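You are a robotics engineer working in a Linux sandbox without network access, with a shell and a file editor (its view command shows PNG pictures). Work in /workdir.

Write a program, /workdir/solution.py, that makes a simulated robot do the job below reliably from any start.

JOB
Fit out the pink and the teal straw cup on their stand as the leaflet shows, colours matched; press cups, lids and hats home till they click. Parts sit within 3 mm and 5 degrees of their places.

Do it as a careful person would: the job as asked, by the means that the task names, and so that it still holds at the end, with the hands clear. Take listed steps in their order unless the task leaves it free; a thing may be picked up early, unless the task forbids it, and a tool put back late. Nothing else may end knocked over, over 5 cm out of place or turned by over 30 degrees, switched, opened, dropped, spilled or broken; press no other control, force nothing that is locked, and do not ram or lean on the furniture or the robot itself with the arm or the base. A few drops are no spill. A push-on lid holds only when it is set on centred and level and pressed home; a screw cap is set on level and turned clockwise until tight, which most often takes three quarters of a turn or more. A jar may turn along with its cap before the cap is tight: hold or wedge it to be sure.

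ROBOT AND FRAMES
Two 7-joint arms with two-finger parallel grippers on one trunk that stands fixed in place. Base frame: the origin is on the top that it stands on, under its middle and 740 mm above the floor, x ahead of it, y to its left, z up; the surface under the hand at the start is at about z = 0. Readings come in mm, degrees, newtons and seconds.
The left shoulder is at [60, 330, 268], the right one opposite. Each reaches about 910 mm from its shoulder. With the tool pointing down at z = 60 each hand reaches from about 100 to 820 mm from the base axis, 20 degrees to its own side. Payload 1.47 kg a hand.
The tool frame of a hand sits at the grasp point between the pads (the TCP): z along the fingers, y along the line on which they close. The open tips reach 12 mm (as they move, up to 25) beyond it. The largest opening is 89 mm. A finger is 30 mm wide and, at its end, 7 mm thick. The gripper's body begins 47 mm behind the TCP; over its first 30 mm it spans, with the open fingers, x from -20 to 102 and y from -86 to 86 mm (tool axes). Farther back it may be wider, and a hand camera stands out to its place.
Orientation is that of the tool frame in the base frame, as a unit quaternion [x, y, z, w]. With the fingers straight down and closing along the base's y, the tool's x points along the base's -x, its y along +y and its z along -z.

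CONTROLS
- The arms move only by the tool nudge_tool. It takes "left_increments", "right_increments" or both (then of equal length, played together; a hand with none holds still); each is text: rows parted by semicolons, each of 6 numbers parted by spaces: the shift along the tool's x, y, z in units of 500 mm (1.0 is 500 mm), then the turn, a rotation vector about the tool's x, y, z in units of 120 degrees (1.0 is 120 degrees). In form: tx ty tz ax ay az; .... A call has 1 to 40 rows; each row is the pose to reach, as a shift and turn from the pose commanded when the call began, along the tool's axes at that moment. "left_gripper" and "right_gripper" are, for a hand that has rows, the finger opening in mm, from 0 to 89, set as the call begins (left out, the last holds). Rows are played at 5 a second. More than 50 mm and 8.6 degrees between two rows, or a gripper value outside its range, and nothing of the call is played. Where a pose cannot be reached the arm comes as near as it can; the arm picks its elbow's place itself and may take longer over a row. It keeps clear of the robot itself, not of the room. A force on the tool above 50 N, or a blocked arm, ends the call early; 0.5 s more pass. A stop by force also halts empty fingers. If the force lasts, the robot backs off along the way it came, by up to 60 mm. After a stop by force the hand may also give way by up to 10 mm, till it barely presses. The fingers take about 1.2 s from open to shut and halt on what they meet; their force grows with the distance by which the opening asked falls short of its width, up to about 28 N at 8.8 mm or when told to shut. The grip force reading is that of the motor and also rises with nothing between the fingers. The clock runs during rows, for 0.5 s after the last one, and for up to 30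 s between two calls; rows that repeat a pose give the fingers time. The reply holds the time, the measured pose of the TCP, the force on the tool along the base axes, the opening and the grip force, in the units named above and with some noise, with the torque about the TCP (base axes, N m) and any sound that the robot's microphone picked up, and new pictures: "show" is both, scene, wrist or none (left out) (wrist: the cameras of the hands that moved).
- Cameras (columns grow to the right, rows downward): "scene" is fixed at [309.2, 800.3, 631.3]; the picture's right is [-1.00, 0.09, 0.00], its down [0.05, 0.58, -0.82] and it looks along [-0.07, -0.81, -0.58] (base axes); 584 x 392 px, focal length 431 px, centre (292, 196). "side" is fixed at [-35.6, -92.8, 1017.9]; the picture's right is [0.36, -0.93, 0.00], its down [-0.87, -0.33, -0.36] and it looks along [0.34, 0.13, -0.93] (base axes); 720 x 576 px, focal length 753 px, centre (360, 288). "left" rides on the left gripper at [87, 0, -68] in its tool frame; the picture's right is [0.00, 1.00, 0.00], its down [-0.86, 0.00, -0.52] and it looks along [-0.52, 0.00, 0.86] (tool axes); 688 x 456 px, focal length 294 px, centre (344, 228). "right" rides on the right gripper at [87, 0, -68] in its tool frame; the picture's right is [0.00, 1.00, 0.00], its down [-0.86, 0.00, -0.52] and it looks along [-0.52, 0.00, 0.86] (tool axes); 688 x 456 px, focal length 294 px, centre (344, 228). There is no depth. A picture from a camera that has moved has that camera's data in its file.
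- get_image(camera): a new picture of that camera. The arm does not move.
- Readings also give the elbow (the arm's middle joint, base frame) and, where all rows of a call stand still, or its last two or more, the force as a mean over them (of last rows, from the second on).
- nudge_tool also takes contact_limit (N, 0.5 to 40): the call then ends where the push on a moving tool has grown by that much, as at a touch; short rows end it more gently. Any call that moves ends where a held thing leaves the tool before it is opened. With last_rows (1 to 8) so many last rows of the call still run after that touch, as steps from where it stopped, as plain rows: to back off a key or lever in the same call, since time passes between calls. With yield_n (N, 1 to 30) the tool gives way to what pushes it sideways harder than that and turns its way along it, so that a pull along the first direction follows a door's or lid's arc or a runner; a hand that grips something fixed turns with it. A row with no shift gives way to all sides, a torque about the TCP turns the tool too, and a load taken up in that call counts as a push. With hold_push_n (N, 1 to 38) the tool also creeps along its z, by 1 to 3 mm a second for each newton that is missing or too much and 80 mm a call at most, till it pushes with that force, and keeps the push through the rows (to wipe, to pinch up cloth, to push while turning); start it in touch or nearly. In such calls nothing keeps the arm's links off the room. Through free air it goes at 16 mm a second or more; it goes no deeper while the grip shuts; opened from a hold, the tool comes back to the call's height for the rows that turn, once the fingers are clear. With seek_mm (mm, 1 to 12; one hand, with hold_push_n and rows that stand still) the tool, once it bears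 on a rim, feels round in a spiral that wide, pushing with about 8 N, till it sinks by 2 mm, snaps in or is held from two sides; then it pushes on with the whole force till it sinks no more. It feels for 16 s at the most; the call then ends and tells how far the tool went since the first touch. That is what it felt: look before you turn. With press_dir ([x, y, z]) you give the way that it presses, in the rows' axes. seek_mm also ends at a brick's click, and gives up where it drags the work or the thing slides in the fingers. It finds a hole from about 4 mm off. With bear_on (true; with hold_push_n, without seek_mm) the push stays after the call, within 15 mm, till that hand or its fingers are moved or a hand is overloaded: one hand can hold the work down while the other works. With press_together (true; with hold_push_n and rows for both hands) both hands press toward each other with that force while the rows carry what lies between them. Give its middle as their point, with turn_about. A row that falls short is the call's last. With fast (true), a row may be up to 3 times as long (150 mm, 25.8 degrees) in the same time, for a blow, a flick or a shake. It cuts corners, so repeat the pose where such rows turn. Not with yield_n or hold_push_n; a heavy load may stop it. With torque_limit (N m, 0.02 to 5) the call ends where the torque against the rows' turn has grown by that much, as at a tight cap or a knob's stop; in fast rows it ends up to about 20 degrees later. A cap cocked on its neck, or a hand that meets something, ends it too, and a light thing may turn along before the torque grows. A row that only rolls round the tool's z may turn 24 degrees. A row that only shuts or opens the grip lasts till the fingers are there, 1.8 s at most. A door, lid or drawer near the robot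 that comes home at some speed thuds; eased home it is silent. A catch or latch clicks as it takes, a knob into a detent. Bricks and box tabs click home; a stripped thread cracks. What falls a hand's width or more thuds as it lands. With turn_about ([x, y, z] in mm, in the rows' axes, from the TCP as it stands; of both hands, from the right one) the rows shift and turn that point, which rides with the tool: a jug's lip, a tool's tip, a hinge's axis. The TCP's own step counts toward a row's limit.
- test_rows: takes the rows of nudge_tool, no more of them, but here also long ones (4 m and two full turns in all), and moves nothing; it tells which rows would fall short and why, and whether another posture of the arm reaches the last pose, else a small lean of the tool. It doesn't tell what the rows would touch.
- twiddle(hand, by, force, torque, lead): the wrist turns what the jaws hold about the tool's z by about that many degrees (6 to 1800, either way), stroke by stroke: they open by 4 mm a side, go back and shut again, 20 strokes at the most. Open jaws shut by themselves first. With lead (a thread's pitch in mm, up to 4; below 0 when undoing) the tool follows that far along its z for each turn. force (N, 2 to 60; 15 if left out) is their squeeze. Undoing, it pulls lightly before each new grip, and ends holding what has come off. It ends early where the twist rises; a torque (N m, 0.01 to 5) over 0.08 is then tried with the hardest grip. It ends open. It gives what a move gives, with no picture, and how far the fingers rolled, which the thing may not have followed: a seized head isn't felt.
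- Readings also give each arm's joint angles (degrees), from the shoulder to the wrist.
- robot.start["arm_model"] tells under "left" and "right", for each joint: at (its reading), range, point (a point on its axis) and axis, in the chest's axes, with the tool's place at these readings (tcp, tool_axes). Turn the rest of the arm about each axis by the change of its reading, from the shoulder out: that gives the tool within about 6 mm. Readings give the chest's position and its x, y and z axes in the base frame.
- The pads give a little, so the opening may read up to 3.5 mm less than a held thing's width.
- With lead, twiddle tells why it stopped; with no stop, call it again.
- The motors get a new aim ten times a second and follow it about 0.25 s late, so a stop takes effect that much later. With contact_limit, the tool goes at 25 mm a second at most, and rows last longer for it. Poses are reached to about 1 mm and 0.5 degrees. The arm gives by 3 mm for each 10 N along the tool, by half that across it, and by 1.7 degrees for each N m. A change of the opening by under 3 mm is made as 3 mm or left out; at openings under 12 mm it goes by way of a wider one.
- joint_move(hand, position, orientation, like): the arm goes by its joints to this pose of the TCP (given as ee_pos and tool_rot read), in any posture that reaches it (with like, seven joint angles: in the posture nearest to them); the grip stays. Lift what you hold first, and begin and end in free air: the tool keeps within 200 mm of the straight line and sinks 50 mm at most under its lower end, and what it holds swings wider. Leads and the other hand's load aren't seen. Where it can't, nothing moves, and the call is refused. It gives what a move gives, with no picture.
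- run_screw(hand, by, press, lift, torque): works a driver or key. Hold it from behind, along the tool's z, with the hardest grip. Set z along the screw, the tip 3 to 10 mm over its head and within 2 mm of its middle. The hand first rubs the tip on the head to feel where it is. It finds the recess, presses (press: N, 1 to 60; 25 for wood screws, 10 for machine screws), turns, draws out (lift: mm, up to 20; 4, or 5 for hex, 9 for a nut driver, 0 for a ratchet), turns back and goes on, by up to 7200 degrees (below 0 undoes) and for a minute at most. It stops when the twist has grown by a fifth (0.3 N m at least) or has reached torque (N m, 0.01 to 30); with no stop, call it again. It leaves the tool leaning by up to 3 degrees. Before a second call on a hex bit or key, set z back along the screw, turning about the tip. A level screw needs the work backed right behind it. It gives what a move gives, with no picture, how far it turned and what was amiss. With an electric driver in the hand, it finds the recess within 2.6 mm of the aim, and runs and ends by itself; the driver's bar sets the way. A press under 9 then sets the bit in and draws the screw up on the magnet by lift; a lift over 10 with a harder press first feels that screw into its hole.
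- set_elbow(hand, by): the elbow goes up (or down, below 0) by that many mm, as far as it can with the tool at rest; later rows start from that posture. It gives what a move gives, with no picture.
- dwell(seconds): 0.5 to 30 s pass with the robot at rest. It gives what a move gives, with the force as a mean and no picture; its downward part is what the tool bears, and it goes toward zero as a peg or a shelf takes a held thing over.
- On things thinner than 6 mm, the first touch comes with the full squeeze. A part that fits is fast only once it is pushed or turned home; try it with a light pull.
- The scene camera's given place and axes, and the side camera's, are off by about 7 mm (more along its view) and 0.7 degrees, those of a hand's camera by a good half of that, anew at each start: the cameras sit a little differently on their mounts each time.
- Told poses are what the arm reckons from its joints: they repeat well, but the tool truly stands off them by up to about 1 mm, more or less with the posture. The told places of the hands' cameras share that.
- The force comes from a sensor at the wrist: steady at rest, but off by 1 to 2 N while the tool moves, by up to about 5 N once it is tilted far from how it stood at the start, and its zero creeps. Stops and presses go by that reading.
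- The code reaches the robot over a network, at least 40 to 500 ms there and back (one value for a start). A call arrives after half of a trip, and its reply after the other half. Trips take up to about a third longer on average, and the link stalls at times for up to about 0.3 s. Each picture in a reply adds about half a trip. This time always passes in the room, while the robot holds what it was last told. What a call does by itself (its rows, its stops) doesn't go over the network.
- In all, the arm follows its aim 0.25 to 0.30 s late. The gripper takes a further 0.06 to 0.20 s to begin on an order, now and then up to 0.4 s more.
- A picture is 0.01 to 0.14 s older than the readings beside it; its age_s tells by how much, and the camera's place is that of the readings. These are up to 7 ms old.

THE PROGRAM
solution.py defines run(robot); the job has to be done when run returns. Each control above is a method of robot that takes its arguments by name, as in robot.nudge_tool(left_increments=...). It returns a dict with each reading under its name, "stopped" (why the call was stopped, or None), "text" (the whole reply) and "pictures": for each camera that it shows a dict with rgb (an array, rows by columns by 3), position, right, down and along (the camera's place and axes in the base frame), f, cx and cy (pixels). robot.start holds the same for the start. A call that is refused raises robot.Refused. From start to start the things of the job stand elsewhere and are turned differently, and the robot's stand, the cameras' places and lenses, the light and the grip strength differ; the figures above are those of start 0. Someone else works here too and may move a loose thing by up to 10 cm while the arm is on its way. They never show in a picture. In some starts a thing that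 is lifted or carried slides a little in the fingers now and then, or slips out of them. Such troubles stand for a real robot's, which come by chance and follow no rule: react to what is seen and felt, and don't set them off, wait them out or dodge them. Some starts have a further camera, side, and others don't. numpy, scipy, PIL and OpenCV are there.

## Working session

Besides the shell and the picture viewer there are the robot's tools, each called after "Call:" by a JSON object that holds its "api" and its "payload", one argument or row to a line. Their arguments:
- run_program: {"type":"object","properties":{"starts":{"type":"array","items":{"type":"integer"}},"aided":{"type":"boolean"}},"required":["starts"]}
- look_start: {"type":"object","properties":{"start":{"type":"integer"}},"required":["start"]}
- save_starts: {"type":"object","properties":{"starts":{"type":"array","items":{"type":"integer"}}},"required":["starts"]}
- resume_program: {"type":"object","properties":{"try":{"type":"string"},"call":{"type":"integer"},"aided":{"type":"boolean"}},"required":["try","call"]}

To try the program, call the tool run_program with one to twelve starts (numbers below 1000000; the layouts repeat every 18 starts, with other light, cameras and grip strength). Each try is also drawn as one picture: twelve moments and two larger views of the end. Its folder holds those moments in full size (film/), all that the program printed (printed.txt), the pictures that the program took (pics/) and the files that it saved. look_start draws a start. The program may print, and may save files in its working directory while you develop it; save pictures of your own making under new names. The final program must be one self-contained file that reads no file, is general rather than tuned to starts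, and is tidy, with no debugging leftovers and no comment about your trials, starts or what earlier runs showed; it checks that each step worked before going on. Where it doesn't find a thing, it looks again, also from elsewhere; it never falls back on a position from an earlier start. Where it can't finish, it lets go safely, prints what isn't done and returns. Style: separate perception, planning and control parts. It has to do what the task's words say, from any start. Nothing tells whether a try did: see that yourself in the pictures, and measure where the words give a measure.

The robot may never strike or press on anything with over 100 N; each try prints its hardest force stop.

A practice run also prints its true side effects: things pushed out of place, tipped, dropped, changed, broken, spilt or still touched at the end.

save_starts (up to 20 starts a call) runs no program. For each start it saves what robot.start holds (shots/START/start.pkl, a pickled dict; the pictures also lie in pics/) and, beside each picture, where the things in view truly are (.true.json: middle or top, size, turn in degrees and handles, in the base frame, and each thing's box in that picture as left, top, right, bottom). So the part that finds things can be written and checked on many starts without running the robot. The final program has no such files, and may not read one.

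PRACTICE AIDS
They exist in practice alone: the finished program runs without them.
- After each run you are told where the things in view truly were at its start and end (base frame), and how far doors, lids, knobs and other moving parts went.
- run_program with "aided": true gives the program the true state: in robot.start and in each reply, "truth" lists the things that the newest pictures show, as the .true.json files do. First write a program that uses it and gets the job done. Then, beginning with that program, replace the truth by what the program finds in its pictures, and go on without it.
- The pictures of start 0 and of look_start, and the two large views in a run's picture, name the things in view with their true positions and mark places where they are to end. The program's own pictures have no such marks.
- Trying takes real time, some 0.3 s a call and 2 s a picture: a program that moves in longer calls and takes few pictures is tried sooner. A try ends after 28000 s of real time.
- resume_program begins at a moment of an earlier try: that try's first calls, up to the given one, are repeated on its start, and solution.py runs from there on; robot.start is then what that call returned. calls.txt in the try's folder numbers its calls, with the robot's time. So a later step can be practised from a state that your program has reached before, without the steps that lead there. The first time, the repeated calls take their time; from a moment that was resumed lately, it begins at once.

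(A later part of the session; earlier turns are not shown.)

```bash
cd /workdir && cat src/70_work.py src/30_world.py src/25_robot.py
```

```text
SURVEY_HEIGHT = 380.0
TOUCH = 4.0           # The force that counts as a touch.
GRIPPED_PUSH = 10.0   # What the pads can push with before a part slides through them.
GIVE = 0.7            # About how far arm and fingers give for each newton, at the most.


class Worker:
    """Moves one arm safely about the world, to look, to take parts and to fit them."""

    def __init__(self, world, arm, other):
        self.world, self.arm, self.other = world, arm, other
        self.planner = Planner(world, arm, other)
        self.parked, self.pinch = False, None

    def look(self):
        view = self.arm.look(self.other)
        note_view(self, view)  #DEV
        return view

    def high_pose(self):
        return self.planner.above(self.arm.aim, laden_spheres(self.arm.opening, self.arm.load))

    def rise(self):
        """Straight up to the travelling height. Where the robot will not pass so near to
        itself, the hand first moves out from the foot of its arm."""
        arm = self.arm
        for _ in range(4):
            if self.high_pose()[2, 3] < arm.aim[2, 3] + 2:
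                return
            stopped = arm.move(self.high_pose(), 30.0)
            if stopped == OUT_OF_REACH:
                arm.feel(moved(arm.aim, 15 * unit(self.planner.from_foot(arm.aim[:3, 3]))), TOUCH)
            elif stopped:
                break
        raise Mishap(f'the {arm.side} arm cannot rise')

    def travel(self, ways):
        """To the upper end of the first of the ways to which there is a route; that way."""
        self.parked = False
        self.rise()
        for way in islice(ways, 5):
            route = self.planner.route(way.posture)
            if route and all(self.arm.swing(posture) for posture in route):
                return way
            note('no way:', 'refused' if route else 'no route')  #DEV
        raise NoWay(f'the {self.arm.side} arm finds no clear route')

    def descend(self, way):
        if self.arm.aim[2, 3] > way.tool[2, 3] + 2:
            self.arm.glide(way.tool)

    def go(self, ways):
        self.descend(self.travel(ways))

    def look_down(self, x, y):
        self.go(self.planner.overhead((x, y, SURVEY_HEIGHT), (0.6 * x + 132, y, 0)))
        return self.look()

    def park(self):
        if not self.parked:
            y = 450 if self.arm.side == 'left' else -330
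            self.go(self.planner.overhead((330, y, SURVEY_HEIGHT + 20), (330, y, 0)))
            self.parked = True

    def open_up(self, opening=FULL_OPENING):
        """Sets the opening of an empty hand, up in free air."""
        if self.arm.load is None and abs(self.arm.opening - opening) > 1:
            self.rise()
            self.arm.set_fingers(opening)

    def seize(self, part, grasp):
        """From the stand-off: round the part, shut on it and lift it."""
        arm, tool = self.arm, part.pose @ grasp.hold
        stand_off = tool @ shift(z=-STAND_OFF)
        arm.glide(tool @ shift(z=5 - STAND_OFF))
        if arm.feel(tool, TOUCH + 1):
            short = np.linalg.norm(arm.pose[:3, 3] - tool[:3, 3])
            if short > 2.5:
                arm.glide(stand_off, 10)
                raise Mishap(f'the fingers met something {short:.0f} mm short of the {part.name}')
            arm.glide(arm.aim @ shift(z=-1))
        arm.wait()
        grip, self.pinch = inverse(arm.pose) @ part.pose, grasp.pinch
        arm.set_fingers(max(grasp.pinch.width - 10, 0))
        if not self.still_holds():
            width = arm.width
            arm.set_fingers(grasp.opening)
            arm.glide(stand_off, 10)
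            raise Mishap(f'the fingers shut to {width:.0f} mm on the {part.name}')
        arm.load, part.grip = part, grip
        if arm.feel(moved(arm.aim, Z * 60), 14):
            self.let_go()
            raise Mishap(f'the {part.name} does not come free')

    def shove(self, part):
        """Pushes a part out of a nook with the shut fingers."""
        arm = self.arm
        self.open_up(0)
        way = self.travel(shoves(self.planner, part))
        end = arm.chain.tool(way.last_posture)[0]
        note('shove', part, (end - way.tool)[:3, 3], degrees_between(end[:3, 2], -Z))  #DEV
        self.descend(replace(way, tool=moved(way.tool, Z * 25)))
        if not arm.feel(way.tool, TOUCH):
            arm.feel(end, TOUCH)
            arm.glide(moved(arm.aim, 6 * unit((way.tool - end)[:3, 3])))
        self.rise()

    def holds(self):
        return -5.5 < self.arm.width - self.pinch.width < 2.5

    def still_holds(self):
        self.arm.wait()
        return self.holds()

    def check_load(self):
        if not self.holds():
            raise Mishap(f'the {self.arm.load.name} slipped out of the fingers')

    def deliveries(self, goals, entry, pinch=None):
        """Ways to bring the load, held as it is, over one of the goals."""
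        planner = GraspPlanner(self.planner, self.arm.load, pinch or self.pinch, goals, entry)
        return planner.deliveries(inverse(self.arm.load.grip), least=-1.0)

    def ways_to_rest(self):
        """Ways to bring the load over a place to put it down; at worst, leaning as it does."""
        where = self.world, self.arm.load, self.arm.side
        for goals in () if self.pinch.makeshift else resting_places(*where):
            yield from self.deliveries(goals, 0)
        yield from self.deliveries(as_it_lies(*where), 0, replace(self.pinch, makeshift=True))

    def height_over(self, goal):
        return (inverse(goal) @ self.arm.load.pose)[2, 3]

    def tool_for(self, goal, height):
        """The tool pose that has the load at this height over the goal."""
        return goal @ shift(z=height) @ inverse(self.arm.load.grip)

    def lower(self, goal, entry):
        """Lowers the load onto the goal till it touches; the height that is left."""
        self.arm.glide(self.tool_for(goal, entry + 5), 8)
        self.arm.wait()
        self.arm.feel(self.tool_for(goal, -6), TOUCH, 4)
        note('felt', round(self.height_over(goal), 1))  #DEV
        return self.height_over(goal)

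    def ease(self):
        """Takes the push off the tool without moving it."""
        self.arm.wait()
        self.arm.glide(moved(self.arm.aim, Z * (self.arm.pose - self.arm.aim)[2, 3]))

    def push(self, goal):
        """Pushes the load on as hard as the pads allow; the height that is left."""
        self.arm.feel(self.tool_for(goal, -GIVE * GRIPPED_PUSH), GRIPPED_PUSH, 2)
        self.ease()
        note('pushed', round(self.height_over(goal), 1), self.arm.microphone.clicked)  #DEV
        return self.height_over(goal)

    def insert(self, kind, goal, feel_round):
        """Brings the lined-up load into its fit; whether it went in. Where it stops on the rim
        or misses, it is tried a little to each side if so asked, and else drawn back."""
        offsets = [(0, 0)]
        if feel_round:
            offsets += [radius * np.array([np.cos(angle), np.sin(angle)])
                        for radius in (1.1, 2.2, 3.3)
                        for angle in np.arange(6) * np.pi / 3 + radius]
        for offset in offsets:
            aside = goal @ shift(*offset)
            height = self.lower(aside, kind.entry)
            if height < kind.entry - 3 and (height > 3 or kind.purchase):
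                height = self.push(aside)
            missed = kind.purchase and height < -5
            if self.arm.microphone.clicked or height < min(kind.entry / 2, 15) and not missed:
                return True
            self.arm.glide(self.tool_for(aside, kind.entry + 5), 8)
        self.arm.glide(self.tool_for(goal, kind.entry + HOVER), 8)
        return False

    def let_go(self):
        """Opens the fingers a little and draws them up; first back, if they would hook the part."""
        arm, part = self.arm, self.arm.load
        arm.set_fingers(self.pinch.width + RELEASE)
        part.grip, arm.load = None, None
        if hooks(arm.pose, arm.opening, part):
            note('hooks', part)  #DEV
            arm.glide(arm.aim @ shift(z=-STAND_OFF), 12)
        arm.glide(moved(arm.aim, Z * 50), 12)

    def forget_load(self):
        """After a slip, the fingers let go of whatever they may have shut on instead."""
        if self.planner.hand_gaps(self.arm.aim, laden_spheres(self.pinch.width)) < 25:
            self.let_go()
        self.arm.load = None

    def poise(self, kind, place, turns):
        """Brings the fingers over a fitted part, turned by one of these angles."""
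        tools = pressing_tool(kind, place @ turn(Z, turns), poised=True)
        self.open_up(kind.purchase.opening + 14 * kind.purchase.grips)
        self.go(self.planner.viewpoints(tools, np.zeros(len(tools))))

    def press(self, kind, place, force):
        """From over a fitted part, gets a purchase on it and presses it down."""
        arm, opening = self.arm, self.arm.opening
        place = place @ turn(Z, heading(arm.aim) + 180 - heading(place))
        clear = pressing_tool(kind, place, poised=True)
        arm.glide(clear, 8)
        if self.get_purchase(kind.purchase, pressing_tool(kind, place)) and force:
            arm.feel(arm.aim @ shift(z=GIVE * force), force, 2)
            note('pressed', (arm.pose - pressing_tool(kind, place))[2, 3].round(1), arm.force, arm.width, arm.microphone.clicked)  #DEV
            self.ease()
        arm.set_fingers(opening)
        arm.glide(clear, 12)

    def get_purchase(self, purchase, seat):
        """Brings the fingers round a part, or their tips onto it; whether they bear on it.
        Tips come down slowly, since a knock may latch a part before it is home."""
        arm = self.arm
        if not purchase.grips:
            return arm.feel(seat @ shift(z=7), TOUCH, 2) and (arm.pose - seat)[2, 3] < 5
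        if arm.feel(seat, TOUCH) and (arm.pose - seat)[2, 3] > 5:
            return False
        arm.set_fingers(purchase.opening - 10)
        return abs(arm.width - purchase.opening) < 4

@dataclass(eq=False)
class Thing:
    """A rigid thing in the room. While it is held, grip is its pose in the tool frame."""
    name: str
    shape: Shape
    pose: np.ndarray
    colour: int = None
    grip: np.ndarray = None

    def distance(self, points):
        return self.shape.distance(apply(inverse(self.pose), points))

    @property
    def middle(self):
        return apply(self.pose, [self.shape.middle])[0]

    @property
    def underside(self):
        return apply(self.pose, self.shape.edges.point)[:, 2].min()


FAR = 50.0


@dataclass
class World:
    """The things on the table, and the free room round them. Hands travel above
    safe_height, which clears whatever may stand there unseen."""
    things: list = field(default_factory=list)
    safe_height: float = 190.0
    right_wall: float = -485.0
    front_wall: float = 690.0
    shelf: tuple = (455.0, 650.0)

    def named(self, name):
        return [thing for thing in self.things if thing.name == name]

    def gaps(self, centres, radii=0.0, skip=()):
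        """From spheres to the nearest thing or wall, up to FAR."""
        flat = centres.reshape(-1, 3)
        x, y, z = flat.T
        distances = np.minimum.reduce([
            z, y - self.right_wall, self.front_wall - x,
            np.maximum(self.shelf[0] - x, self.shelf[1] - z),
            np.broadcast_to(FAR + radii, centres.shape[:-1]).ravel()])
        for thing in self.things:
            if thing in skip or thing.grip is not None:
                continue
            corners = apply(thing.pose, thing.shape.corners)
            outside = np.maximum(corners.min(0) - flat, flat - corners.max(0))
            near = np.flatnonzero((outside < np.maximum(distances, 0)[:, None]).all(1))
            if len(near):
                distances[near] = np.minimum(distances[near], thing.distance(flat[near]))
        return distances.reshape(centres.shape[:-1]) - radii


# The robot. Its hand is described in the tool frame, as spheres (x, y, z, radius).

FULL_OPENING = 89.0
PAD_HALF_WIDTH, PAD_LENGTH = 14.5, 36.0
CAMERA_MOUNT = pose_of(np.array([Y, unit([-0.8558, 0, -0.5173]), unit([-0.5173, 0, 0.8558])]).T,
                       (87, 0, -68))
PALM_SPHERES = np.array([
    (4, -30, -70, 24), (4, 0, -70, 24), (4, 30, -70, 24), (0, -22, -105, 33), (0, 22, -105, 33),
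    (0, -12, -140, 38), (0, 12, -140, 38), (0, 0, -175, 46), (-44, 0, -102, 27),
    (52, 0, -113, 10), (68, 0, -102, 10), (90, 0, -82, 23)])
FOOT_SPHERES = np.array([(0, 0, 60, 84), (0, 0, 150, 72), (0, 0, 216, 63)])   # Under a shoulder.
MAST_SPHERES = np.array([(55, 0, 70, 42), (0, 0, 45, 55), (-60, 0, 70, 45)]
                        + [(10 - 0.25 * z, 0, z, 28) for z in range(120, 700, 40)]
                        + [(-100, 0, 780, 75)])

OPEN_FINGER_TIPS = Shape(*(block(x_range, sorted(side * np.array(y_range)), z_range, BLACK)
                           for side in (1, -1) for x_range, y_range, z_range in
                           [((-13.9, 15.5), (44.4, 46.5), (-22, 9.5)),
                            ((-14.2, 15.8), (46.5, 51.6), (-7, 8.9))]), spacing=1.0)


def tip_depth(opening):
    """How far the finger tips reach beyond the TCP; they swing forward as they shut."""
    return np.sqrt(55.0 ** 2 - (opening / 2 - 9.0) ** 2) - 30.0


def finger_spheres(opening):
    pad, tip = opening / 2, tip_depth(opening)
    plate = [(x, pad + 3.5, tip - back, 3.5)
             for x in (-12, -6, 0, 6, 12) for back in (3.5, 10, 17, 25, 34)]
    corners = [(x, pad + y, tip - 1, 1) for x in (-14, 14) for y in (1, 6)]
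    links = [(0, pad + 8, tip - back, 7) for back in (17, 26, 35)]
    links += [(0, pad + 13, tip - 47, 14), (0, pad + 27, tip - 60, 13),
              (0, 43 + 0.39 * opening, -42 - 0.32 * opening, 13)]
    one = np.array(plate + corners + links)
    return np.vstack([one, one * [1, -1, 1, 1]])


def hand_spheres(opening):
    return np.vstack([finger_spheres(opening), PALM_SPHERES])


def coarse_hand(opening):
    pad, tip = opening / 2, tip_depth(opening)
    one = np.array([(0, pad + 4, tip - 14, 21), (0, pad + 17, tip - 49, 27),
                    finger_spheres(opening)[-1] * [1, -1, 1, 1]])
    return np.vstack([one, one * [1, -1, 1, 1], PALM_SPHERES])


def carried(pose, spheres):
    return np.c_[apply(pose, spheres[:, :3]), spheres[:, 3]]


class Chain:
    """The kinematics of one arm. Postures are arrays of seven joint angles."""

    def __init__(self, model, chest, side):
        self.side = side
        self.rest = np.radians(model['at'])
        self.low, self.high = np.radians(model['range']).T
        self.points = np.array(model['point']) + chest
        self.axes = unit(model['axis'])
        self.rest_tool = pose_of(Rotation.from_matrix(np.transpose(model['tool_axes'])).as_matrix(),
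                                 np.add(model['tcp'], chest))
        self.cross = np.cross(np.eye(3), self.axes[:, None])
        self.owners, self.spheres = self.link_spheres()

    def link_spheres(self):
        """Spheres round the links at the rest posture, and the link that carries each."""
        _, shoulder, upper, elbow, wrist, _, flange = self.points
        outward = 1 if self.side == 'left' else -1
        across_shoulder, across_elbow, across_wrist = self.axes[1::2] * outward
        up, ahead = unit(upper - shoulder), -self.axes[4] * outward
        back = -self.rest_tool[:3, 2]
        spheres = [(0, shoulder - Z * drop, 52) for drop in (220, 160, 100, 50)]
        spheres += [(1, shoulder - across_shoulder * off, 50) for off in (0, 70)]
        spheres += [(2, shoulder + up * 70 - across_shoulder * 60, 48),
                    (2, shoulder + up * 130, 58), (3, shoulder + up * 190, 52),
                    (3, (shoulder + up * 200 + elbow) / 2, 52)]
        spheres += [(4, elbow + across_elbow * off, 53) for off in (0, 40, 78)]
        spheres += [(4, (elbow + wrist - ahead * 270) / 2 + across_elbow * 70, 45),
                    (4, wrist - ahead * 270 + across_elbow * 40, 45),
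                    (4, wrist - ahead * 240, 46), (5, wrist - ahead * 175, 46),
                    (5, wrist - ahead * 115 + across_wrist * 45, 38),
                    (5, wrist - ahead * 55 + across_wrist * 72, 38),
                    (5, wrist + across_wrist * 70, 42), (6, wrist - across_wrist * 15, 46)]
        spheres += [(6, flange + back * off, 44) for off in (55, 100, 125)]
        return (np.array([link for link, _, _ in spheres]),
                np.array([(*centre, radius) for _, centre, radius in spheres]))

    def links(self, postures):
        """How each link has moved from the rest posture: n x 8 poses."""
        change = (np.atleast_2d(postures) - self.rest)[..., None, None]
        spin = (np.eye(3) + np.sin(change) * self.cross
                + (1 - np.cos(change)) * (self.cross @ self.cross))
        joints = pose_of(spin, self.points - (spin @ self.points[..., None])[..., 0])
        links = [np.broadcast_to(np.eye(4), joints[:, 0].shape)]
        for joint in range(7):
            links.append(links[-1] @ joints[:, joint])
        return np.stack(links, 1)

    def tool(self, postures):
        return self.links(postures)[:, 7] @ self.rest_tool

    def sphere_centres(self, links):
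        carriers = links[:, self.owners]
        return (carriers[..., :3, :3] @ self.spheres[:, :3, None])[..., 0] + carriers[..., :3, 3]

    def solve(self, postures, targets, rounds, hold_swivel=False):
        """Damped least squares from the postures; also how far each misses its target."""
        postures = np.array(postures, float)
        lever = np.r_[np.ones(3), np.full(3, 250.0)]
        for step in range(rounds + 1):
            links = self.links(postures)
            tool = links[:, 7] @ self.rest_tool
            error = twist_between(tool, targets) * lever
            miss = np.linalg.norm(error, axis=1)
            if step == rounds or miss.max() < 0.02:
                return postures, miss
            axes = (links[:, :7, :3, :3] @ self.axes[..., None])[..., 0]
            points = (links[:, :7, :3, :3] @ self.points[..., None])[..., 0] + links[:, :7, :3, 3]
            speeds = np.cross(axes, tool[:, None, :3, 3] - points)
            rates = np.concatenate([speeds, axes], -1) * lever
            if hold_swivel:
                rates[:, 2] = 0
            damping = (4 + 0.15 * miss[:, None, None] ** 2) * np.eye(6)
            push = np.linalg.solve(np.swapaxes(rates, 1, 2) @ rates + damping, error[..., None])
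            postures += (rates @ push)[..., 0]

    def solutions(self, targets, swivels):
        """Postures for each target (targets x seeds x 7), and which of them are valid."""
        wrists = [(0, 75), (80, 60), (-80, 60), (150, 50), (0, -45)]
        seeds = np.radians([(0, -10, swivel, 120, roll, pitch, 0)
                            for swivel, (roll, pitch) in product(swivels, wrists)])
        postures = np.tile(seeds, (len(targets), 1))
        goals = np.repeat(targets, len(seeds), axis=0)
        offset = goals[:, :3, 3] - 250 * goals[:, :3, 2] - self.points[0]
        postures[:, 0] = (np.arctan2(offset[:, 1], offset[:, 0]) * self.axes[0, 2]
                          - postures[:, 2])
        tool = self.tool(postures)
        roll = np.arctan2(np.sum(goals[:, :3, 0] * tool[:, :3, 1], 1),
                          np.sum(goals[:, :3, 0] * tool[:, :3, 0], 1))
        postures[:, 6] = roll * np.sign(self.axes[6] @ self.rest_tool[:3, 2])
        postures, miss = self.solve(postures, goals, 22, hold_swivel=True)
        postures = np.radians(wrapped(np.degrees(postures)))
        valid = (miss < 0.3) & (self.joint_room(postures) > np.radians(4))
        return postures.reshape(len(targets), -1, 7), valid.reshape(len(targets), -1)

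    def joint_room(self, postures):
        return np.minimum(postures - self.low, self.high - postures).min(-1)
```

```bash
cd /workdir && cat rp.py; ls runs | tail -5; ls runs/037* ; 
```

```text
"""job state from a run's view record"""
from dv import *
from fake import Fake
import re
def job_at(run,call):
    d,R=run_views(run); lay=int(d.split('start')[-1])%18
    job=Job(Fake(lay,M)); c=max(k for k in R if k<=call); r=R[c]
    W=job.world; W.things=[Thing(n,BOARDS[c] if n=='board' else LEAFLET if n=='leaflet' else KINDS[n].shape,p,c,g) for n,c,p,g in r['things']]
    W.safe_height=125; job.stand=W.named('stand')[0]
    W.right_wall=min(-485,min(t.pose[1,3] for t in W.things if t.name=='board')-300)
    job.stacks={}
    for col in COLOURS:
        seat=apply(job.stand.pose,[[SEAT_OFFSETS[col],0,0]])[0]; job.stacks[col]={'stand':job.stand}
        for k in PARTS:
            for t in W.named(k.name):
                if np.linalg.norm((t.pose[:3,3]-seat)[:2])<8 and t.grip is None: job.stacks[col][k.name]=t
    for line in open(d+'/replies.txt'):
        m=re.match(r"#(\d+) joint_move \{'hand': '(\w+)'.*\[([-\d., ]+)\]  \[",line)
        if m and int(m[1])<=call:
            job.robot.q[m[2]]=np.radians(np.array(m[3].split(','),float))
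    for w in job.workers.values(): w.arm.read(job.robot.reply()); w.arm.aim=w.arm.pose
    return job

def hold_state(run, call):
    """job with the holder at its pose in the first view at or after call, the helper as it was at call"""
    d,R=run_views(run); c=min(k for k in R if k>=call); job=job_at(run,call); r=R[c]
    job.world.things=[Thing(n,BOARDS[c] if n=='board' else LEAFLET if n=='leaflet' else KINDS[n].shape,p,c,g) for n,c,p,g in r['things']]
    W=job.world; job.stand=W.named('stand')[0]
    for col in COLOURS:
        seat=apply(job.stand.pose,[[SEAT_OFFSETS[col],0,0]])[0]; job.stacks[col]={'stand':job.stand}
        for k in PARTS:
            for t in W.named(k.name):
                if np.linalg.norm((t.pose[:3,3]-seat)[:2])<8 and t.grip is None: job.stacks[col][k.name]=t
    w=job.workers[r['side']]; a=w.arm; part=next(t for t in W.things if t.grip is not None)
    q=job.robot.q[a.side]
    for T in line_between(a.chain.tool(q)[0], r['tool'], 20.0): q=a.chain.solve(q[None],T[None],10)[0][0]
    job.robot.q[a.side]=q; a.load=part; w.pinch=KINDS[part.name].pinches[0]; job.robot.w[a.side]=w.pinch.width; a.opening=max(w.pinch.width-10,0)
    a.read(job.robot.reply()); a.aim=a.pose
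    col=min(COLOURS,key=lambda col:np.linalg.norm(apply(job.stand.pose,[[SEAT_OFFSETS[col],0,0]])[0][:2]-part.pose[:2,3]))
    return job,w,KINDS[part.name],col
037_start389
037_start391
037_start393
037_start394
037_start395
runs/037_start380:
calls.txt
dev.txt
film
film.png
pics
printed.txt
replies.txt
solution.py
views.pkl

runs/037_start383:
calls.txt
dev.txt
film
film.png
pics
printed.txt
replies.txt
solution.py
views.pkl

runs/037_start385:
calls.txt
dev.txt
film
film.png
pics
printed.txt
replies.txt
solution.py
views.pkl

runs/037_start386:
calls.txt
dev.txt
film
film.png
pics
printed.txt
replies.txt
solution.py
views.pkl

runs/037_start388:
calls.txt
dev.txt
film
film.png
pics
printed.txt
replies.txt
solution.py
views.pkl

runs/037_start389:
calls.txt
dev.txt
film
film.png
pics
printed.txt
replies.txt
solution.py
views.pkl

runs/037_start391:
calls.txt
dev.txt
film
film.png
pics
printed.txt
replies.txt
solution.py
views.pkl

runs/037_start393:
calls.txt
dev.txt
film
film.png
pics
printed.txt
replies.txt
solution.py
views.pkl

runs/037_start394:
calls.txt
dev.txt
film
film.png
pics
printed.txt
replies.txt
solution.py
views.pkl

runs/037_start395:
calls.txt
dev.txt
film
film.png
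pics
printed.txt
replies.txt
solution.py
views.pkl
```

```bash
cd /workdir/runs/037_start383 && sed -n '/^#118 /,/^#134 /p' replies.txt | cut -c1-520; echo ----; grep -E '^#1(1[0-9]|2[0-9]|3[0-5]) ' dev.txt | cut -c1-220; echo; sed -n 120,132p calls.txt | cut -c1-400
```

```text
#118 dwell {'seconds': 0.5} 317.5 [303.4, -241.6, 90.6] [-0.2, -0.3, -0.3] [0.04, -0.02, 0.03] 71.6 0.0 [5.8, -26.2, 26.1, 165.1, -3.8, 44.5, -155.0]  []
#119 get_image {'camera': 'right'}  
#120 nudge_tool {'right_increments': '1 rows to [0.1, -0.9, 5.0, -1.0, -0.0, -0.0]'} 318.7 [304.0, -243.5, 85.0] [0.1, -0.4, -0.6] [0.03, 0.02, 0.01] 71.6 0.0 [5.6, -25.5, 25.2, 165.9, -3.5, 42.7, -155.9]  ["right joints allow a turn about the tool's z of: [360.0, -30.0]"]
#121 nudge_tool {'right_increments': '8 rows to [-0.0, -0.0, 40.0, 0.0, -0.0, -0.0]', 'contact_limit': 5.0} 320.9 [304.6, -253.0, 46.5] [-0.4, -0.2, -0.4] [0.02, -0.05, 0.03] 71.6 0.1 [0.7, -17.1, 27.3, 168.1, -10.1, 32.3, -151.3]  ["right joints allow a turn about the tool's z of: [230.0, -30.0]"]
#122 dwell {'seconds': 0.5} 322.0 [304.7, -252.9, 46.7] [-0.3, -0.3, -0.3] [0.04, -0.04, 0.03] 71.6 0.1 [0.7, -17.1, 27.3, 168.1, -10.1, 32.3, -151.4]  []
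#123 nudge_tool {'right_increments': '2 rows to [0.0, 0.0, 0.0, 0.0, 0.0, 0.0]', 'right_gripper': 43.6} 323.6 [304.7, -252.9, 46.7] [-0.4, -0.4, 0.1] [0.02, -0.03, 0.03] 53.5 25.7 [0.7, -17.1, 27.2, 168.1, -10.1, 32.3, -151.4]  ["right joints allow a turn about the tool's z of: [230.0, -30.0]"]
#124 dwell {'seconds': 0.5} 324.6 [304.7, -252.9, 46.7] [-0.4, 0.2, -0.1] [0.05, -0.05, 0.03] 53.5 26.5 [0.7, -17.1, 27.2, 168.1, -10.1, 32.3, -151.4]  []
#125 nudge_tool {'right_increments': '13 rows to [0.0, -14.5, -58.2, 0.0, 0.0, 0.0]', 'contact_limit': 14} 327.9 [305.2, -253.3, 106.4] [-0.4, -0.2, -1.8] [0.03, -0.03, 0.03] 53.5 25.8 [5.3, -30.5, 23.6, 165.2, -2.0, 47.7, -159.9]  ["right joints allow a turn about the tool's z of: [360.0, -60.0]"]
#126 nudge_tool {'right_increments': '3 rows to [0.0, -19.9, -79.9, 0.0, 0.0, 0.0]'} 329.1 [305.1, -253.5, 189.3] [-0.2, -0.1, -0.8] [0.04, -0.01, 0.02] 53.5 25.9 [6.5, -40.8, 20.0, 156.8, -0.6, 65.8, -165.0]  ["right joints allow a turn about the tool's z of: [280.0, -90.0]"]
#127 joint_move {'hand': 'right'} 331.3 [321.2, -256.7, 200.9] [-0.5, -0.5, -1.5] [0.07, -0.04, 0.02] 53.5 26.0 [14.6, -48.0, 8.5, 162.0, -4.9, 58.1, -136.8] STOP stopped (right hand): the arm was blocked (forearm on something outside); the commanded pose is now the measured one ['the right forearm leant on something, up to 38 N', 'hardest press of base, trunk or arm so far: 38 N', 'stops so far: 1', 'stopped (right hand): the arm was blocked (forearm on something outside); the commanded pose is now the measured on
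#128 dwell {'seconds': 0.5} 332.3 [321.0, -256.6, 201.2] [-0.3, -0.2, -1.6] [0.02, -0.02, 0.01] 53.5 25.9 [14.6, -48.0, 8.5, 162.0, -4.9, 58.2, -136.9]  ['the right forearm leant on something, up to 7 N', 'hardest press of base, trunk or arm so far: 38 N', 'stops so far: 1']
#129 joint_move {'hand': 'right'} 334.3 [323.3, -257.6, 202.1] [-0.1, -0.4, -1.6] [0.06, 0.01, 0.02] 53.5 25.9 [14.5, -48.4, 8.6, 162.3, -5.4, 57.5, -133.9] STOP stopped (right hand): the arm was blocked (forearm on something outside); the commanded pose is now the measured one ['the right forearm leant on something, up to 44 N', 'hardest press of base, trunk or arm so far: 44 N', 'stops so far: 2', 'stopped (right hand): the arm was blocked (forearm on something outside); the commanded pose is now the measured one
#130 dwell {'seconds': 0.5} 335.4 [323.2, -257.6, 202.0] [-0.1, -0.1, -1.5] [0.02, 0.01, 0.01] 53.5 26.1 [14.5, -48.4, 8.6, 162.4, -5.4, 57.5, -133.9]  ['the right forearm leant on something, up to 23 N', 'hardest press of base, trunk or arm so far: 44 N', 'stops so far: 2']
#131 dwell {'seconds': 0.5} 336.4 [323.2, -257.7, 202.0] [-0.2, -0.2, -1.5] [0.03, 0.0, 0.01] 53.5 26.2 [14.5, -48.4, 8.6, 162.4, -5.4, 57.5, -133.9]  ['the right forearm leant on something, up to 16 N', 'hardest press of base, trunk or arm so far: 44 N', 'stops so far: 2']
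#132 get_image {'camera': 'right'}  
#133 joint_move {'hand': 'right'} 345.1 [392.0, -118.7, 265.4] [-0.2, -0.1, -1.2] [0.03, 0.01, 0.01] 53.5 25.7 [19.4, -20.2, 15.6, 131.7, -3.2, 63.3, -117.8]  ['the right forearm leant on something, up to 21 N', 'hardest press of base, trunk or arm so far: 44 N', 'stops so far: 2']
#134 joint_move {'hand': 'right'} 347.2 [224.0, 31.7, 189.0] [-0.2, -0.4, -1.0] [0.07, 0.0, 0.0] 53.5 26.5 [32.0, -13.2, 32.3, 135.4, 8.4, 56.1, -91.6]  ['hardest press of base, trunk or arm so far: 44 N', 'stops so far: 2']
----
#111 still <cupp [307.9, -253.9, 34.8] t90.0 h98> <cupp [308.5, -256.1, 34.0] t89.8 h108> [0.53/297]
#111 still <cupp [308.5, -256.1, 34.8] t90.0 h97> <cupp [308.3, -256.1, 33.7] t90.0 h97> [0.59/529]
#111 TROUBLE Mishap('the cup has moved')
#111 === GRASP <cupp [308.3, -256.1, 34.8] t90.0 h-173>  cost 10.2 w53.6 open72 lean 15/90 grip [-60.0, 0.0, 12.0] cpu 254
#115 still <cupp [308.3, -256.1, 34.8] t90.0 h-173> <cupp [308.1, -256.1, 33.3] t90.4 h-18> [0.74/224]
#115 still <ringp [409.4, -161.6, 41.2] t0.0 h85> <ringp [409.2, -161.8, 41.2] t0.1 h85> [0.87/121]
#115 still <lidp [336.1, -161.4, 17.8] t0.0 h6> <lidp [335.9, -161.6, 17.8] t0.0 h6> [0.90/132]
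#115 still <strawp [400.7, -301.4, 90.5] t0.1 h-4> <strawp [399.9, -301.4, 90.5] t0.1 h-4> [0.98/62]
#115 still <charm [230.0, -193.5, 21.0] t0.0 h32> <charm [229.7, -193.7, 20.9] t0.0 h32> [0.71/239]
#115 still <hatp [205.4, -238.7, 16.0] t108.9 h84> <hatp [205.2, -238.9, 16.0] t108.5 h85> [0.85/53]
#119 still <cupp [308.1, -256.1, 34.8] t90.0 h-83> <cupp [308.5, -255.9, 34.2] t89.9 h106> [0.53/296]
#119 still <cupp [308.5, -255.9, 34.8] t90.0 h97> <cupp [308.2, -256.0, 33.8] t90.0 h95> [0.62/522]
#127 LEANT ['the right forearm leant on something, up to 38 N', 'hardest press of base, trunk or arm so far: 38 N', 'stops so far: 1', 'stopped (right hand): the arm was blocked (forearm on something outside); the comman
#127 TROUBLE Mishap('the right arm was stopped: stopped (right hand): the arm was blocked (forearm on something outside); the commanded pose is now the measured one')
#128 LEANT ['the right forearm leant on something, up to 7 N', 'hardest press of base, trunk or arm so far: 38 N', 'stops so far: 1']
#129 LEANT ['the right forearm leant on something, up to 44 N', 'hardest press of base, trunk or arm so far: 44 N', 'stops so far: 2', 'stopped (right hand): the arm was blocked (forearm on something outside); the comman
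#129 TROUBLE Mishap('the right arm was stopped: stopped (right hand): the arm was blocked (forearm on something outside); the commanded pose is now the measured one')
#130 LEANT ['the right forearm leant on something, up to 23 N', 'hardest press of base, trunk or arm so far: 44 N', 'stops so far: 2']
#131 LEANT ['the right forearm leant on something, up to 16 N', 'hardest press of base, trunk or arm so far: 44 N', 'stops so far: 2']
#132 held [-0.57, 0.35, 1.12, -0.08, -0.37, -0.12] [0.39/300] true [329.0, -260.0, 191.0] t104 y-142.0
#133 LEANT ['the right forearm leant on something, up to 21 N', 'hardest press of base, trunk or arm so far: 44 N', 'stops so far: 2']

120 318.7 s nudge_tool
121 320.9 s nudge_tool
122 322.0 s dwell
123 323.6 s nudge_tool
124 324.6 s dwell
125 327.9 s nudge_tool
126 329.1 s nudge_tool
127 331.3 s joint_move
128 332.3 s dwell
129 334.3 s joint_move
130 335.4 s dwell
131 336.4 s dwell
132 336.5 s get_image
```

```bash
cd /workdir && cat src/80_job.py
```

```text
# =====================================================================================
# The job
# =====================================================================================

COLOURS = (PINK, TEAL)
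WANTED = [('board', None)] * 2 + [(kind.name, None if kind.name == 'charm' else colour)
                                  for kind in PARTS for colour in COLOURS]
TOURS = (   # Which hand looks down from over which point.
    [('left', 380, 330), ('right', 290, -20), ('right', 400, -140), ('right', 280, -220),
     ('right', 380, -300), ('left', 280, 430), ('left', 290, 220), ('left', 400, 100)],
    [('right', 420, 30), ('right', 230, -110), ('right', 340, -200), ('right', 250, -340),
     ('right', 430, -350), ('left', 230, 90), ('left', 420, 220), ('left', 240, 330),
     ('left', 400, 470)])
WALL_MARGIN = 25.0
ATTEMPTS = 12
MOST_TURN = 115   # Degrees by which a part can be tipped over in one hold.
PRESS_FORCES = (26, 33, 38)
MOST_LEAN = 1.6   # Of a hat from the axis of its cup.


class Unfinished(Exception):
    """The job cannot be carried on."""


class Job:
    def __init__(self, robot):
        self.robot, self.world, self.microphone = robot, World(), Microphone()
        left, right = (Arm(robot, side, self.microphone) for side in ('left', 'right'))
        self.left, self.right = Worker(self.world, left, right), Worker(self.world, right, left)
        self.workers = {'left': self.left, 'right': self.right}
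        self.stand, self.stacks = None, {}
        self.tours = cycle(TOURS)

    def helper_of(self, worker):
        return self.right if worker is self.left else self.left

    def workers_near(self, point):
        """The workers that may reach for a point, the nearer first."""
        workers = [self.left, self.right] if point[1] > 20 else [self.right, self.left]
        return workers if abs(point[1]) < 260 else workers[:1]

    def holder(self):
        return next((each for each in self.workers.values() if each.arm.load is not None), None)

    def loose(self):
        """The parts that are neither fitted nor held."""
        fitted = [thing for stack in self.stacks.values() for thing in stack.values()]
        return [thing for kind in PARTS for thing in self.world.named(kind.name)
                if thing not in fitted and thing.grip is None]

    # Finding things

    def tour(self, near=None):
        """Pictures from above: of the whole table, or of the part of it near a point."""
        stops = next(self.tours)
        if near is not None:
            nearest = sorted(stops, key=lambda stop: np.hypot(*(near[:2] - stop[1:])))[:5]
            stops = [stop for stop in stops if stop in nearest]
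        views, holder = [], self.holder()
        for side, x, y in stops:
            worker = self.helper_of(holder) if holder else self.workers[side]
            try:
                worker.open_up()
                if self.stand is not None or abs(worker.other.pose[1, 3] - y) < 260:
                    self.helper_of(worker).park()
                views.append(worker.look_down(x, y))
            except NoWay:
                continue
        return views

    def survey(self):
        """Finds the room, the lenses, the stand and the parts."""
        world, links = self.world, self.right.arm.link_spheres()
        world.right_wall = min(world.right_wall, (links[:, 1] - links[:, 3]).min() - 5)
        views = [worker.arm.view(self.robot.start['pictures'][side], worker.other)
                 for side, worker in self.workers.items()]
        fingers = [calibrate_on_fingers(view) for view in views]
        for _ in TOURS:
            views += self.tour()
            leaflet = find_leaflet(views)
            world.things = [leaflet] if leaflet else []
            central = sorted(views, key=lambda view: abs(view.camera[1, 3]))
            self.stand = find_stand(central[:3], world.things)
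            if self.stand is not None:
                break
        else:
            raise Unfinished('the stand was not found')
        calibrate([self.stand], views, fingers)
        world.things.append(self.stand)
        self.stacks = {colour: {'stand': self.stand} for colour in COLOURS}
        found = self.search(views)
        calibrate([self.stand] + found, views, fingers)
        for thing in found + self.search(views):
            steady(thing)
        for _ in TOURS:
            if self.missing():
                self.review()
        wall = find_right_wall(views)
        note('wall', wall, world.right_wall)  #DEV
        if wall is not None:
            world.right_wall = min(world.right_wall, wall + WALL_MARGIN)
        world.safe_height = 125.0

    def missing(self):
        wanted = list(WANTED)
        for thing in self.world.things:
            for want in ((thing.name, thing.colour), (thing.name, None)):
                if want in wanted:
                    wanted.remove(want)
                    break
        return wanted

    def search(self, views):
        """Looks in the views for all that the world lacks; what it finds."""
        wanted = self.missing()
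        found = find_parts(wanted, views, self.world.things)
        found = [seat_board(thing, found + self.loose()) if thing.name == 'board' else thing
                 for thing in found]
        self.world.things += found
        for thing in found:
            if thing.name == 'straw':
                seat_straw(thing, self.world.named('board'))
        note('search', wanted if len(wanted) < 5 else len(wanted), *(found if len(found) < 5 else [len(found)]))  #DEV
        return found

    def review(self, near=None):
        """Looks the table over and finds again what is no longer where it was; the views."""
        views, things = self.tour(near), self.world.things
        if still_there(self.stand, views, things) is False:
            self.follow_stand(views)
        for part in self.loose():
            if still_there(part, views, things) is False:
                things.remove(part)
        for thing in self.search(views):
            steady(thing)
        return views

    def follow_stand(self, views):
        carried_along = {thing for stack in self.stacks.values() for thing in stack.values()}
        found = find_stand(views, [each for each in self.world.things if each not in carried_along])
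        if found is not None:
            still_there(found, views, [])
            motion = found.pose @ inverse(self.stand.pose)
            for thing in carried_along:
                thing.pose = motion @ thing.pose

    def lacks(self, kind, colour):
        return bool({(kind.name, colour), (kind.name, None)} & set(self.missing()))

    def inspect(self, kind, colour):
        """Views of a part's place from two sides."""
        stack, views = self.stacks[colour], []
        mouth = mouth_of(kind, colour, stack)
        for worker in sorted(self.workers.values(), key=lambda each: each.parked):
            other_eye = views[0].camera[:3, 3] if views else mouth + Z
            self.helper_of(worker).park()
            try:
                worker.open_up()
                worker.go(worker.planner.sidelong(mouth, other_eye, stack.values()))
                views.append(worker.look())
            except NoWay:
                continue
        return views

    def look_in_place(self, kind, colour):
        """Looks whether a lost part has fallen into its place. If it sits right, it stays."""
        stack, things, clicked = self.stacks[colour], self.world.things, self.microphone.clicked
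        views = self.inspect(kind, colour)
        if not views:
            return
        follow_stack(stack, views, things)
        place = place_of(kind, colour, stack)
        part = Thing(kind.name, kind.shape, place, colour)
        found = find_fallen_in(part, views, things)
        note('in place?', part, _true(part), found, clicked)  #DEV
        if found.support > (CLICKED_SUPPORT if clicked else GOOD_SUPPORT):
            things.append(part)
            if clicked or sits_right(part, nearest_turn(kind, place, part.pose)):
                stack[kind.name] = part
                square_up(stack)

    def recover(self, kind, colour):
        """Finds a part that is lost."""
        self.look_in_place(kind, colour)
        for _ in range(2 * len(TOURS)):
            if self.lacks(kind, colour):
                views = self.review()
                strays = find_strays(self.missing(), views, self.world.things)
                note('strays', *strays)  #DEV
                self.world.things += strays
        if self.lacks(kind, colour):
            raise Unfinished(f'the {kind.name} was not found')

    def part_for(self, kind, colour):
        """The loose part for a step; of two alike, the one on that colour's side."""
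        parts = [part for part in self.loose()
                 if part.name == kind.name and (part.colour == colour or kind.name == 'charm')]
        return min(parts, key=lambda part: part.pose[1, 3] * (1 if colour == PINK else -1))

    # Taking a part

    def plan_take(self, part, kind, colour, shunned):
        """Which arm takes the part and how, and whether it can bring it straight to its place.
        If not, the part is first put down anew: in a better pose, or at least on a freer spot."""
        if not kind.period:
            part.pose = level_y(part.pose)
        workers = self.workers_near(part.middle)
        places = turns_of(kind, place_of(kind, colour, self.stacks[colour]))
        options = [(worker, places, kind.entry, kind.pinches) for worker in workers]
        options += [(worker, goals, 0, kind.pinches) for worker in workers
                    for goals in resting_places(self.world, part, worker.arm.side)]
        options += [(worker, as_it_lies(self.world, part, worker.arm.side), 0,
                     makeshift_pinches(part)) for worker in workers]
        plans = []
        for worker, goals, entry, pinches in options:
            if degrees_between(goals[:, :3, 2], part.pose[:3, 2]).min() > MOST_TURN:
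                continue
            self.helper_of(worker).park()
            grasp = best_grasp([GraspPlanner(worker.planner, part, pinch, goals, entry)
                                for pinch in pinches], shunned)
            if grasp is not None:
                plans.append((worker, grasp, goals is places))
                if grasp.cost < RISKY - 4 * len(shunned):
                    break
        return min(plans, key=lambda plan: plan[1].cost, default=None)

    def make_room(self, part):
        """Looks again at a part that cannot be taken, and pushes it clear if it is low."""
        self.review(part.middle)
        if part not in self.world.things or part.middle[2] > 50:
            return
        for worker in self.workers_near(part.middle):
            self.helper_of(worker).park()
            try:
                worker.shove(part)
            except NoWay:
                continue
            self.world.things.remove(part)
            self.review(part.middle)
            return

    def take(self, kind, colour, shunned):
        """Takes the part for a step; whether it is held so that it can be fitted."""
        part = self.part_for(kind, colour)
        plan = self.plan_take(part, kind, colour, shunned)
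        if plan is None:
            self.make_room(part)
            raise NoWay(f'no way to take the {kind.name}')
        worker, grasp, direct = plan
        note_grasp(part, grasp, direct)  #DEV
        planned = part.pose
        shunned.append(grasp)
        worker.open_up(grasp.opening)
        worker.travel([grasp.way])
        views = [worker.look()]
        self.check_round(part, views)
        if not worker.arm.can_follow([grasp.way.tool, planned @ grasp.hold]):
            self.make_room(part)
            raise NoWay(f'the {part.name} is out of reach')
        worker.descend(grasp.way)
        views.append(worker.look())
        verdicts = {still_there(part, each, self.world.things) for each in (views[1:], views)}
        if False in verdicts or True not in verdicts:
            self.review(part.middle)
            raise Mishap(f'the {part.name} is not seen where it was')
        change = twist_between(planned @ grasp.hold, part.pose @ grasp.hold)
        if np.linalg.norm(change[:3]) > 5 or np.linalg.norm(change[3:]) > np.radians(8):
            shunned.pop()
            raise Mishap(f'the {part.name} has moved')
        self.microphone.clicked = False
        worker.seize(part, grasp)
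        shunned.clear()
        return direct

    def check_round(self, part, views):
        """Makes sure that the things near a part are still where the plan has them."""
        for thing in [self.stand] + self.loose():
            if (np.linalg.norm(thing.middle - part.middle) < 220
                    and still_there(thing, views, self.world.things, 0.17) is False):
                self.review(thing.middle)
                raise Mishap(f'the {thing.name} is not where it was')

    def put_down(self, worker):
        """Puts the held part down where it can be taken again."""
        arm, part = worker.arm, worker.arm.load
        self.helper_of(worker).park()
        worker.rise()
        views = [worker.look()]
        follow_slide(part, arm.pose, arm.width, worker.pinch, views, self.world.things)
        way = worker.travel(worker.ways_to_rest())
        worker.descend(way)
        worker.check_load()
        rest = moved(way.tool @ part.grip, -Z * HOVER)
        arm.feel(moved(way.tool, -Z * (HOVER + 6)), TOUCH, 3)
        worker.let_go()
        part.pose = rest

    # Fitting it

    def deliver(self, worker, kind, colour):
        """Brings the held part to its place, fits it and lets go."""
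        arm, part, stack = worker.arm, worker.arm.load, self.stacks[colour]
        self.helper_of(worker).park()
        goals = turns_of(kind, place_of(kind, colour, stack))
        way = worker.travel(worker.deliveries(goals, kind.entry))
        worker.check_load()
        view, glimpsed = worker.look(), replace(part)
        follow_slide(glimpsed, arm.pose, arm.width, worker.pinch, [view],
                     [each for each in self.world.things if each is not part])
        if still_there(replace(self.stand), [view], [each for each in self.world.things
                                                     if each is not self.stand], 0.17) is False:
            self.review(self.stand.middle)
            raise Mishap('the stand is not where it was')
        slid = (way.tool @ part.grip - way.tool @ glimpsed.grip)[2, 3]
        worker.descend(replace(way, tool=moved(way.tool, Z * max(slid, 0))))
        watchers = self.post_watch(worker, kind, colour)
        for last_try in (False, True):
            goal = self.line_up(watchers, kind, colour)
            if worker.insert(kind, goal, last_try):
                break
        else:
            raise Mishap(f'the {kind.name} does not go in')
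        worker.let_go()
        part.pose = goal
        self.check_fitted(part, colour, [each.look() for each in watchers])
        stack[kind.name] = part
        square_up(stack)

    def post_watch(self, worker, kind, colour):
        """Sends the free hand to look at a fit from the side; the workers that see it then."""
        stack, helper, arm = self.stacks[colour], self.helper_of(worker), worker.arm
        depth = 0 if arm.load is None else kind.entry + HOVER
        arm.stroke = np.linspace(-depth, max((worker.high_pose() - arm.aim)[2, 3], 50 - depth), 5)
        try:
            helper.open_up()
            helper.go(helper.planner.sidelong(mouth_of(kind, colour, stack),
                                              (arm.pose @ CAMERA_MOUNT)[:3, 3], stack.values()))
            return [worker, helper]
        except NoWay:
            return [worker]
        finally:
            arm.stroke = (0,)

    def line_up(self, watchers, kind, colour):
        """Sees the held part and its mate together and brings it over its goal; that goal."""
        worker, stack = watchers[0], self.stacks[colour]
        arm, part = worker.arm, worker.arm.load
        for _ in range(3):
            views = [each.look() for each in watchers]
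            worker.check_load()
            if not see_together(part, arm.pose, arm.width, worker.pinch, stack, views,
                                self.world.things):
                raise Mishap(f'the {kind.name} and its place are not as expected')
            goal = nearest_turn(kind, place_of(kind, colour, stack), part.pose)
            error = twist_between(part.pose, goal @ shift(z=kind.entry + HOVER))
            if np.linalg.norm(error[3:]) > np.radians(12):
                raise Mishap(f'the {kind.name} is held askew')
            if np.linalg.norm(error[:2]) < 4 and np.linalg.norm(error[3:]) < np.radians(3):
                break
            arm.glide(worker.tool_for(goal, kind.entry + HOVER), 8)
        return goal

    def check_fitted(self, part, colour, views):
        """Raises a Mishap unless the views show the part at its place. One that has clicked
        only has to be seen there."""
        kind, stack, clicked = KINDS[part.name], self.stacks[colour], self.microphone.clicked
        follow_stack(stack, views, self.world.things)
        part.pose = place = nearest_turn(kind, place_of(kind, colour, stack), part.pose)
        found = find_fitted(part, views, self.world.things)
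        note('result', part, _true(part), 'off', _tw(place, part.pose), found)  #DEV
        if found.refutes(CLICKED_SUPPORT if clicked else LEAST_SUPPORT):
            raise Mishap(f'the {kind.name} is not seen at its place')
        if not clicked and not sits_right(part, place):
            raise Mishap(f'the {kind.name} does not sit right')

    def press_home(self, kind, colour, force, turns=range(0, 360, 15)):
        """Presses a fitted part from above, with the nearest hand that can; that worker."""
        stack = self.stacks[colour]
        place = upright_place(kind, stack)
        for worker in sorted(self.workers.values(), key=lambda each: each.parked):
            self.helper_of(worker).park()
            try:
                worker.poise(kind, place, np.array(turns))
            except NoWay:
                continue
            follow_stack(stack, [worker.look()], self.world.things)
            worker.press(kind, upright_place(kind, stack), force)
            return worker
        raise NoWay(f'no way to press the {kind.name}')

    def make_click(self, kind, colour):
        """Presses a part harder and harder till it clicks. If it never does, it is not fitted."""
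        for force in PRESS_FORCES:
            if not self.microphone.clicked:
                self.press_home(kind, colour, force)
        if not self.microphone.clicked:
            del self.stacks[colour][kind.name]
            raise Mishap(f'the {kind.name} does not click')

    def straighten(self, colour):
        """Stands a leaning straw up. A pinch on its hat, from the side that it leans to,
        brings both onto the cup's axis."""
        stack, hat, things = self.stacks[colour], KINDS['hat'], self.world.things
        watchers = [each for each in self.workers.values() if not each.parked]
        for tries_left in range(3, -1, -1):
            views = [each.look() for each in watchers]
            (x, y), sure = find_lean(stack, views, things)
            if not sure:
                (x, y), _ = find_lean(stack, views + self.inspect(hat, colour), things)
            stack['hat'].pose = moved(upright_place(hat, stack), (x, y, 0))
            note('lean', round(x, 1), round(y, 1), _true(stack['hat']), _true(stack['lid']), sure)  #DEV
            if np.hypot(x, y) < MOST_LEAN:
                return
            if tries_left:
                turns = np.degrees(np.arctan2(y, x)) + np.array([90, 270, 78, 102, 258, 282])
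                with suppress(NoWay):
                    watchers = self.post_watch(self.press_home(hat, colour, 0, turns), hat, colour)
        print(f'The {COLOUR_NAMES[colour]} hat stays {np.hypot(x, y):.1f} mm off its axis.')

    # The steps

    def step(self, kind, colour):
        """Fits one part, looking and trying again after a mishap."""
        stack, shunned, failed_deliveries = self.stacks[colour], [], 0
        self.microphone.clicked, reason = False, f'the {kind.name} could not be taken well'
        for _ in range(ATTEMPTS):
            try:
                self.notice_slip()
                if self.lacks(kind, colour):
                    self.recover(kind, colour)
                if kind.name not in stack:
                    if self.holder() is None:
                        failed_deliveries = 0 if self.take(kind, colour, shunned) else 2
                    if failed_deliveries >= 2:
                        self.put_down(self.holder())
                        continue
                    failed_deliveries += 1
                    self.deliver(self.holder(), kind, colour)
                if kind.purchase:
                    self.make_click(kind, colour)
                if kind.name == 'hat':
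                    self.straighten(colour)
                return
            except (Mishap, NoWay, self.robot.Refused) as trouble:
                note('TROUBLE', repr(trouble))  #DEV
                print(f'Setback at the {COLOUR_NAMES[colour]} {kind.name}: {trouble}.')
                reason = trouble
        raise Unfinished(reason)

    def notice_slip(self):
        """A part that has left the fingers is lost."""
        worker = self.holder()
        if worker is not None and not worker.still_holds():
            self.world.things.remove(worker.arm.load)
            worker.forget_load()

    def clear_away(self):
        """Puts down what is held and takes the hands away from the work."""
        for worker in sorted(self.workers.values(), key=lambda each: each.arm.load is None):
            try:
                if worker.arm.load is not None and worker.still_holds():
                    self.put_down(worker)
                worker.park()
            except Exception as trouble:
                note_trace()  #DEV
                print(f'While clearing away: {trouble}.')

    def work(self):
        steps = list(product(PARTS, COLOURS))
        try:
            self.survey()
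            while steps:
                self.step(*steps[0])
                steps.pop(0)
        except Exception as trouble:
            note_trace()  #DEV
            left = ', '.join(f'{COLOUR_NAMES[colour]} {kind.name}' for kind, colour in steps)
            print(f'Stopped: {trouble}. Not done: {left}.')
        self.clear_away()


def run(robot):
    robot = Recorder(robot)  #DEV
    if guarded(Job(robot).work): return  #DEV
    Job(robot).work()
```

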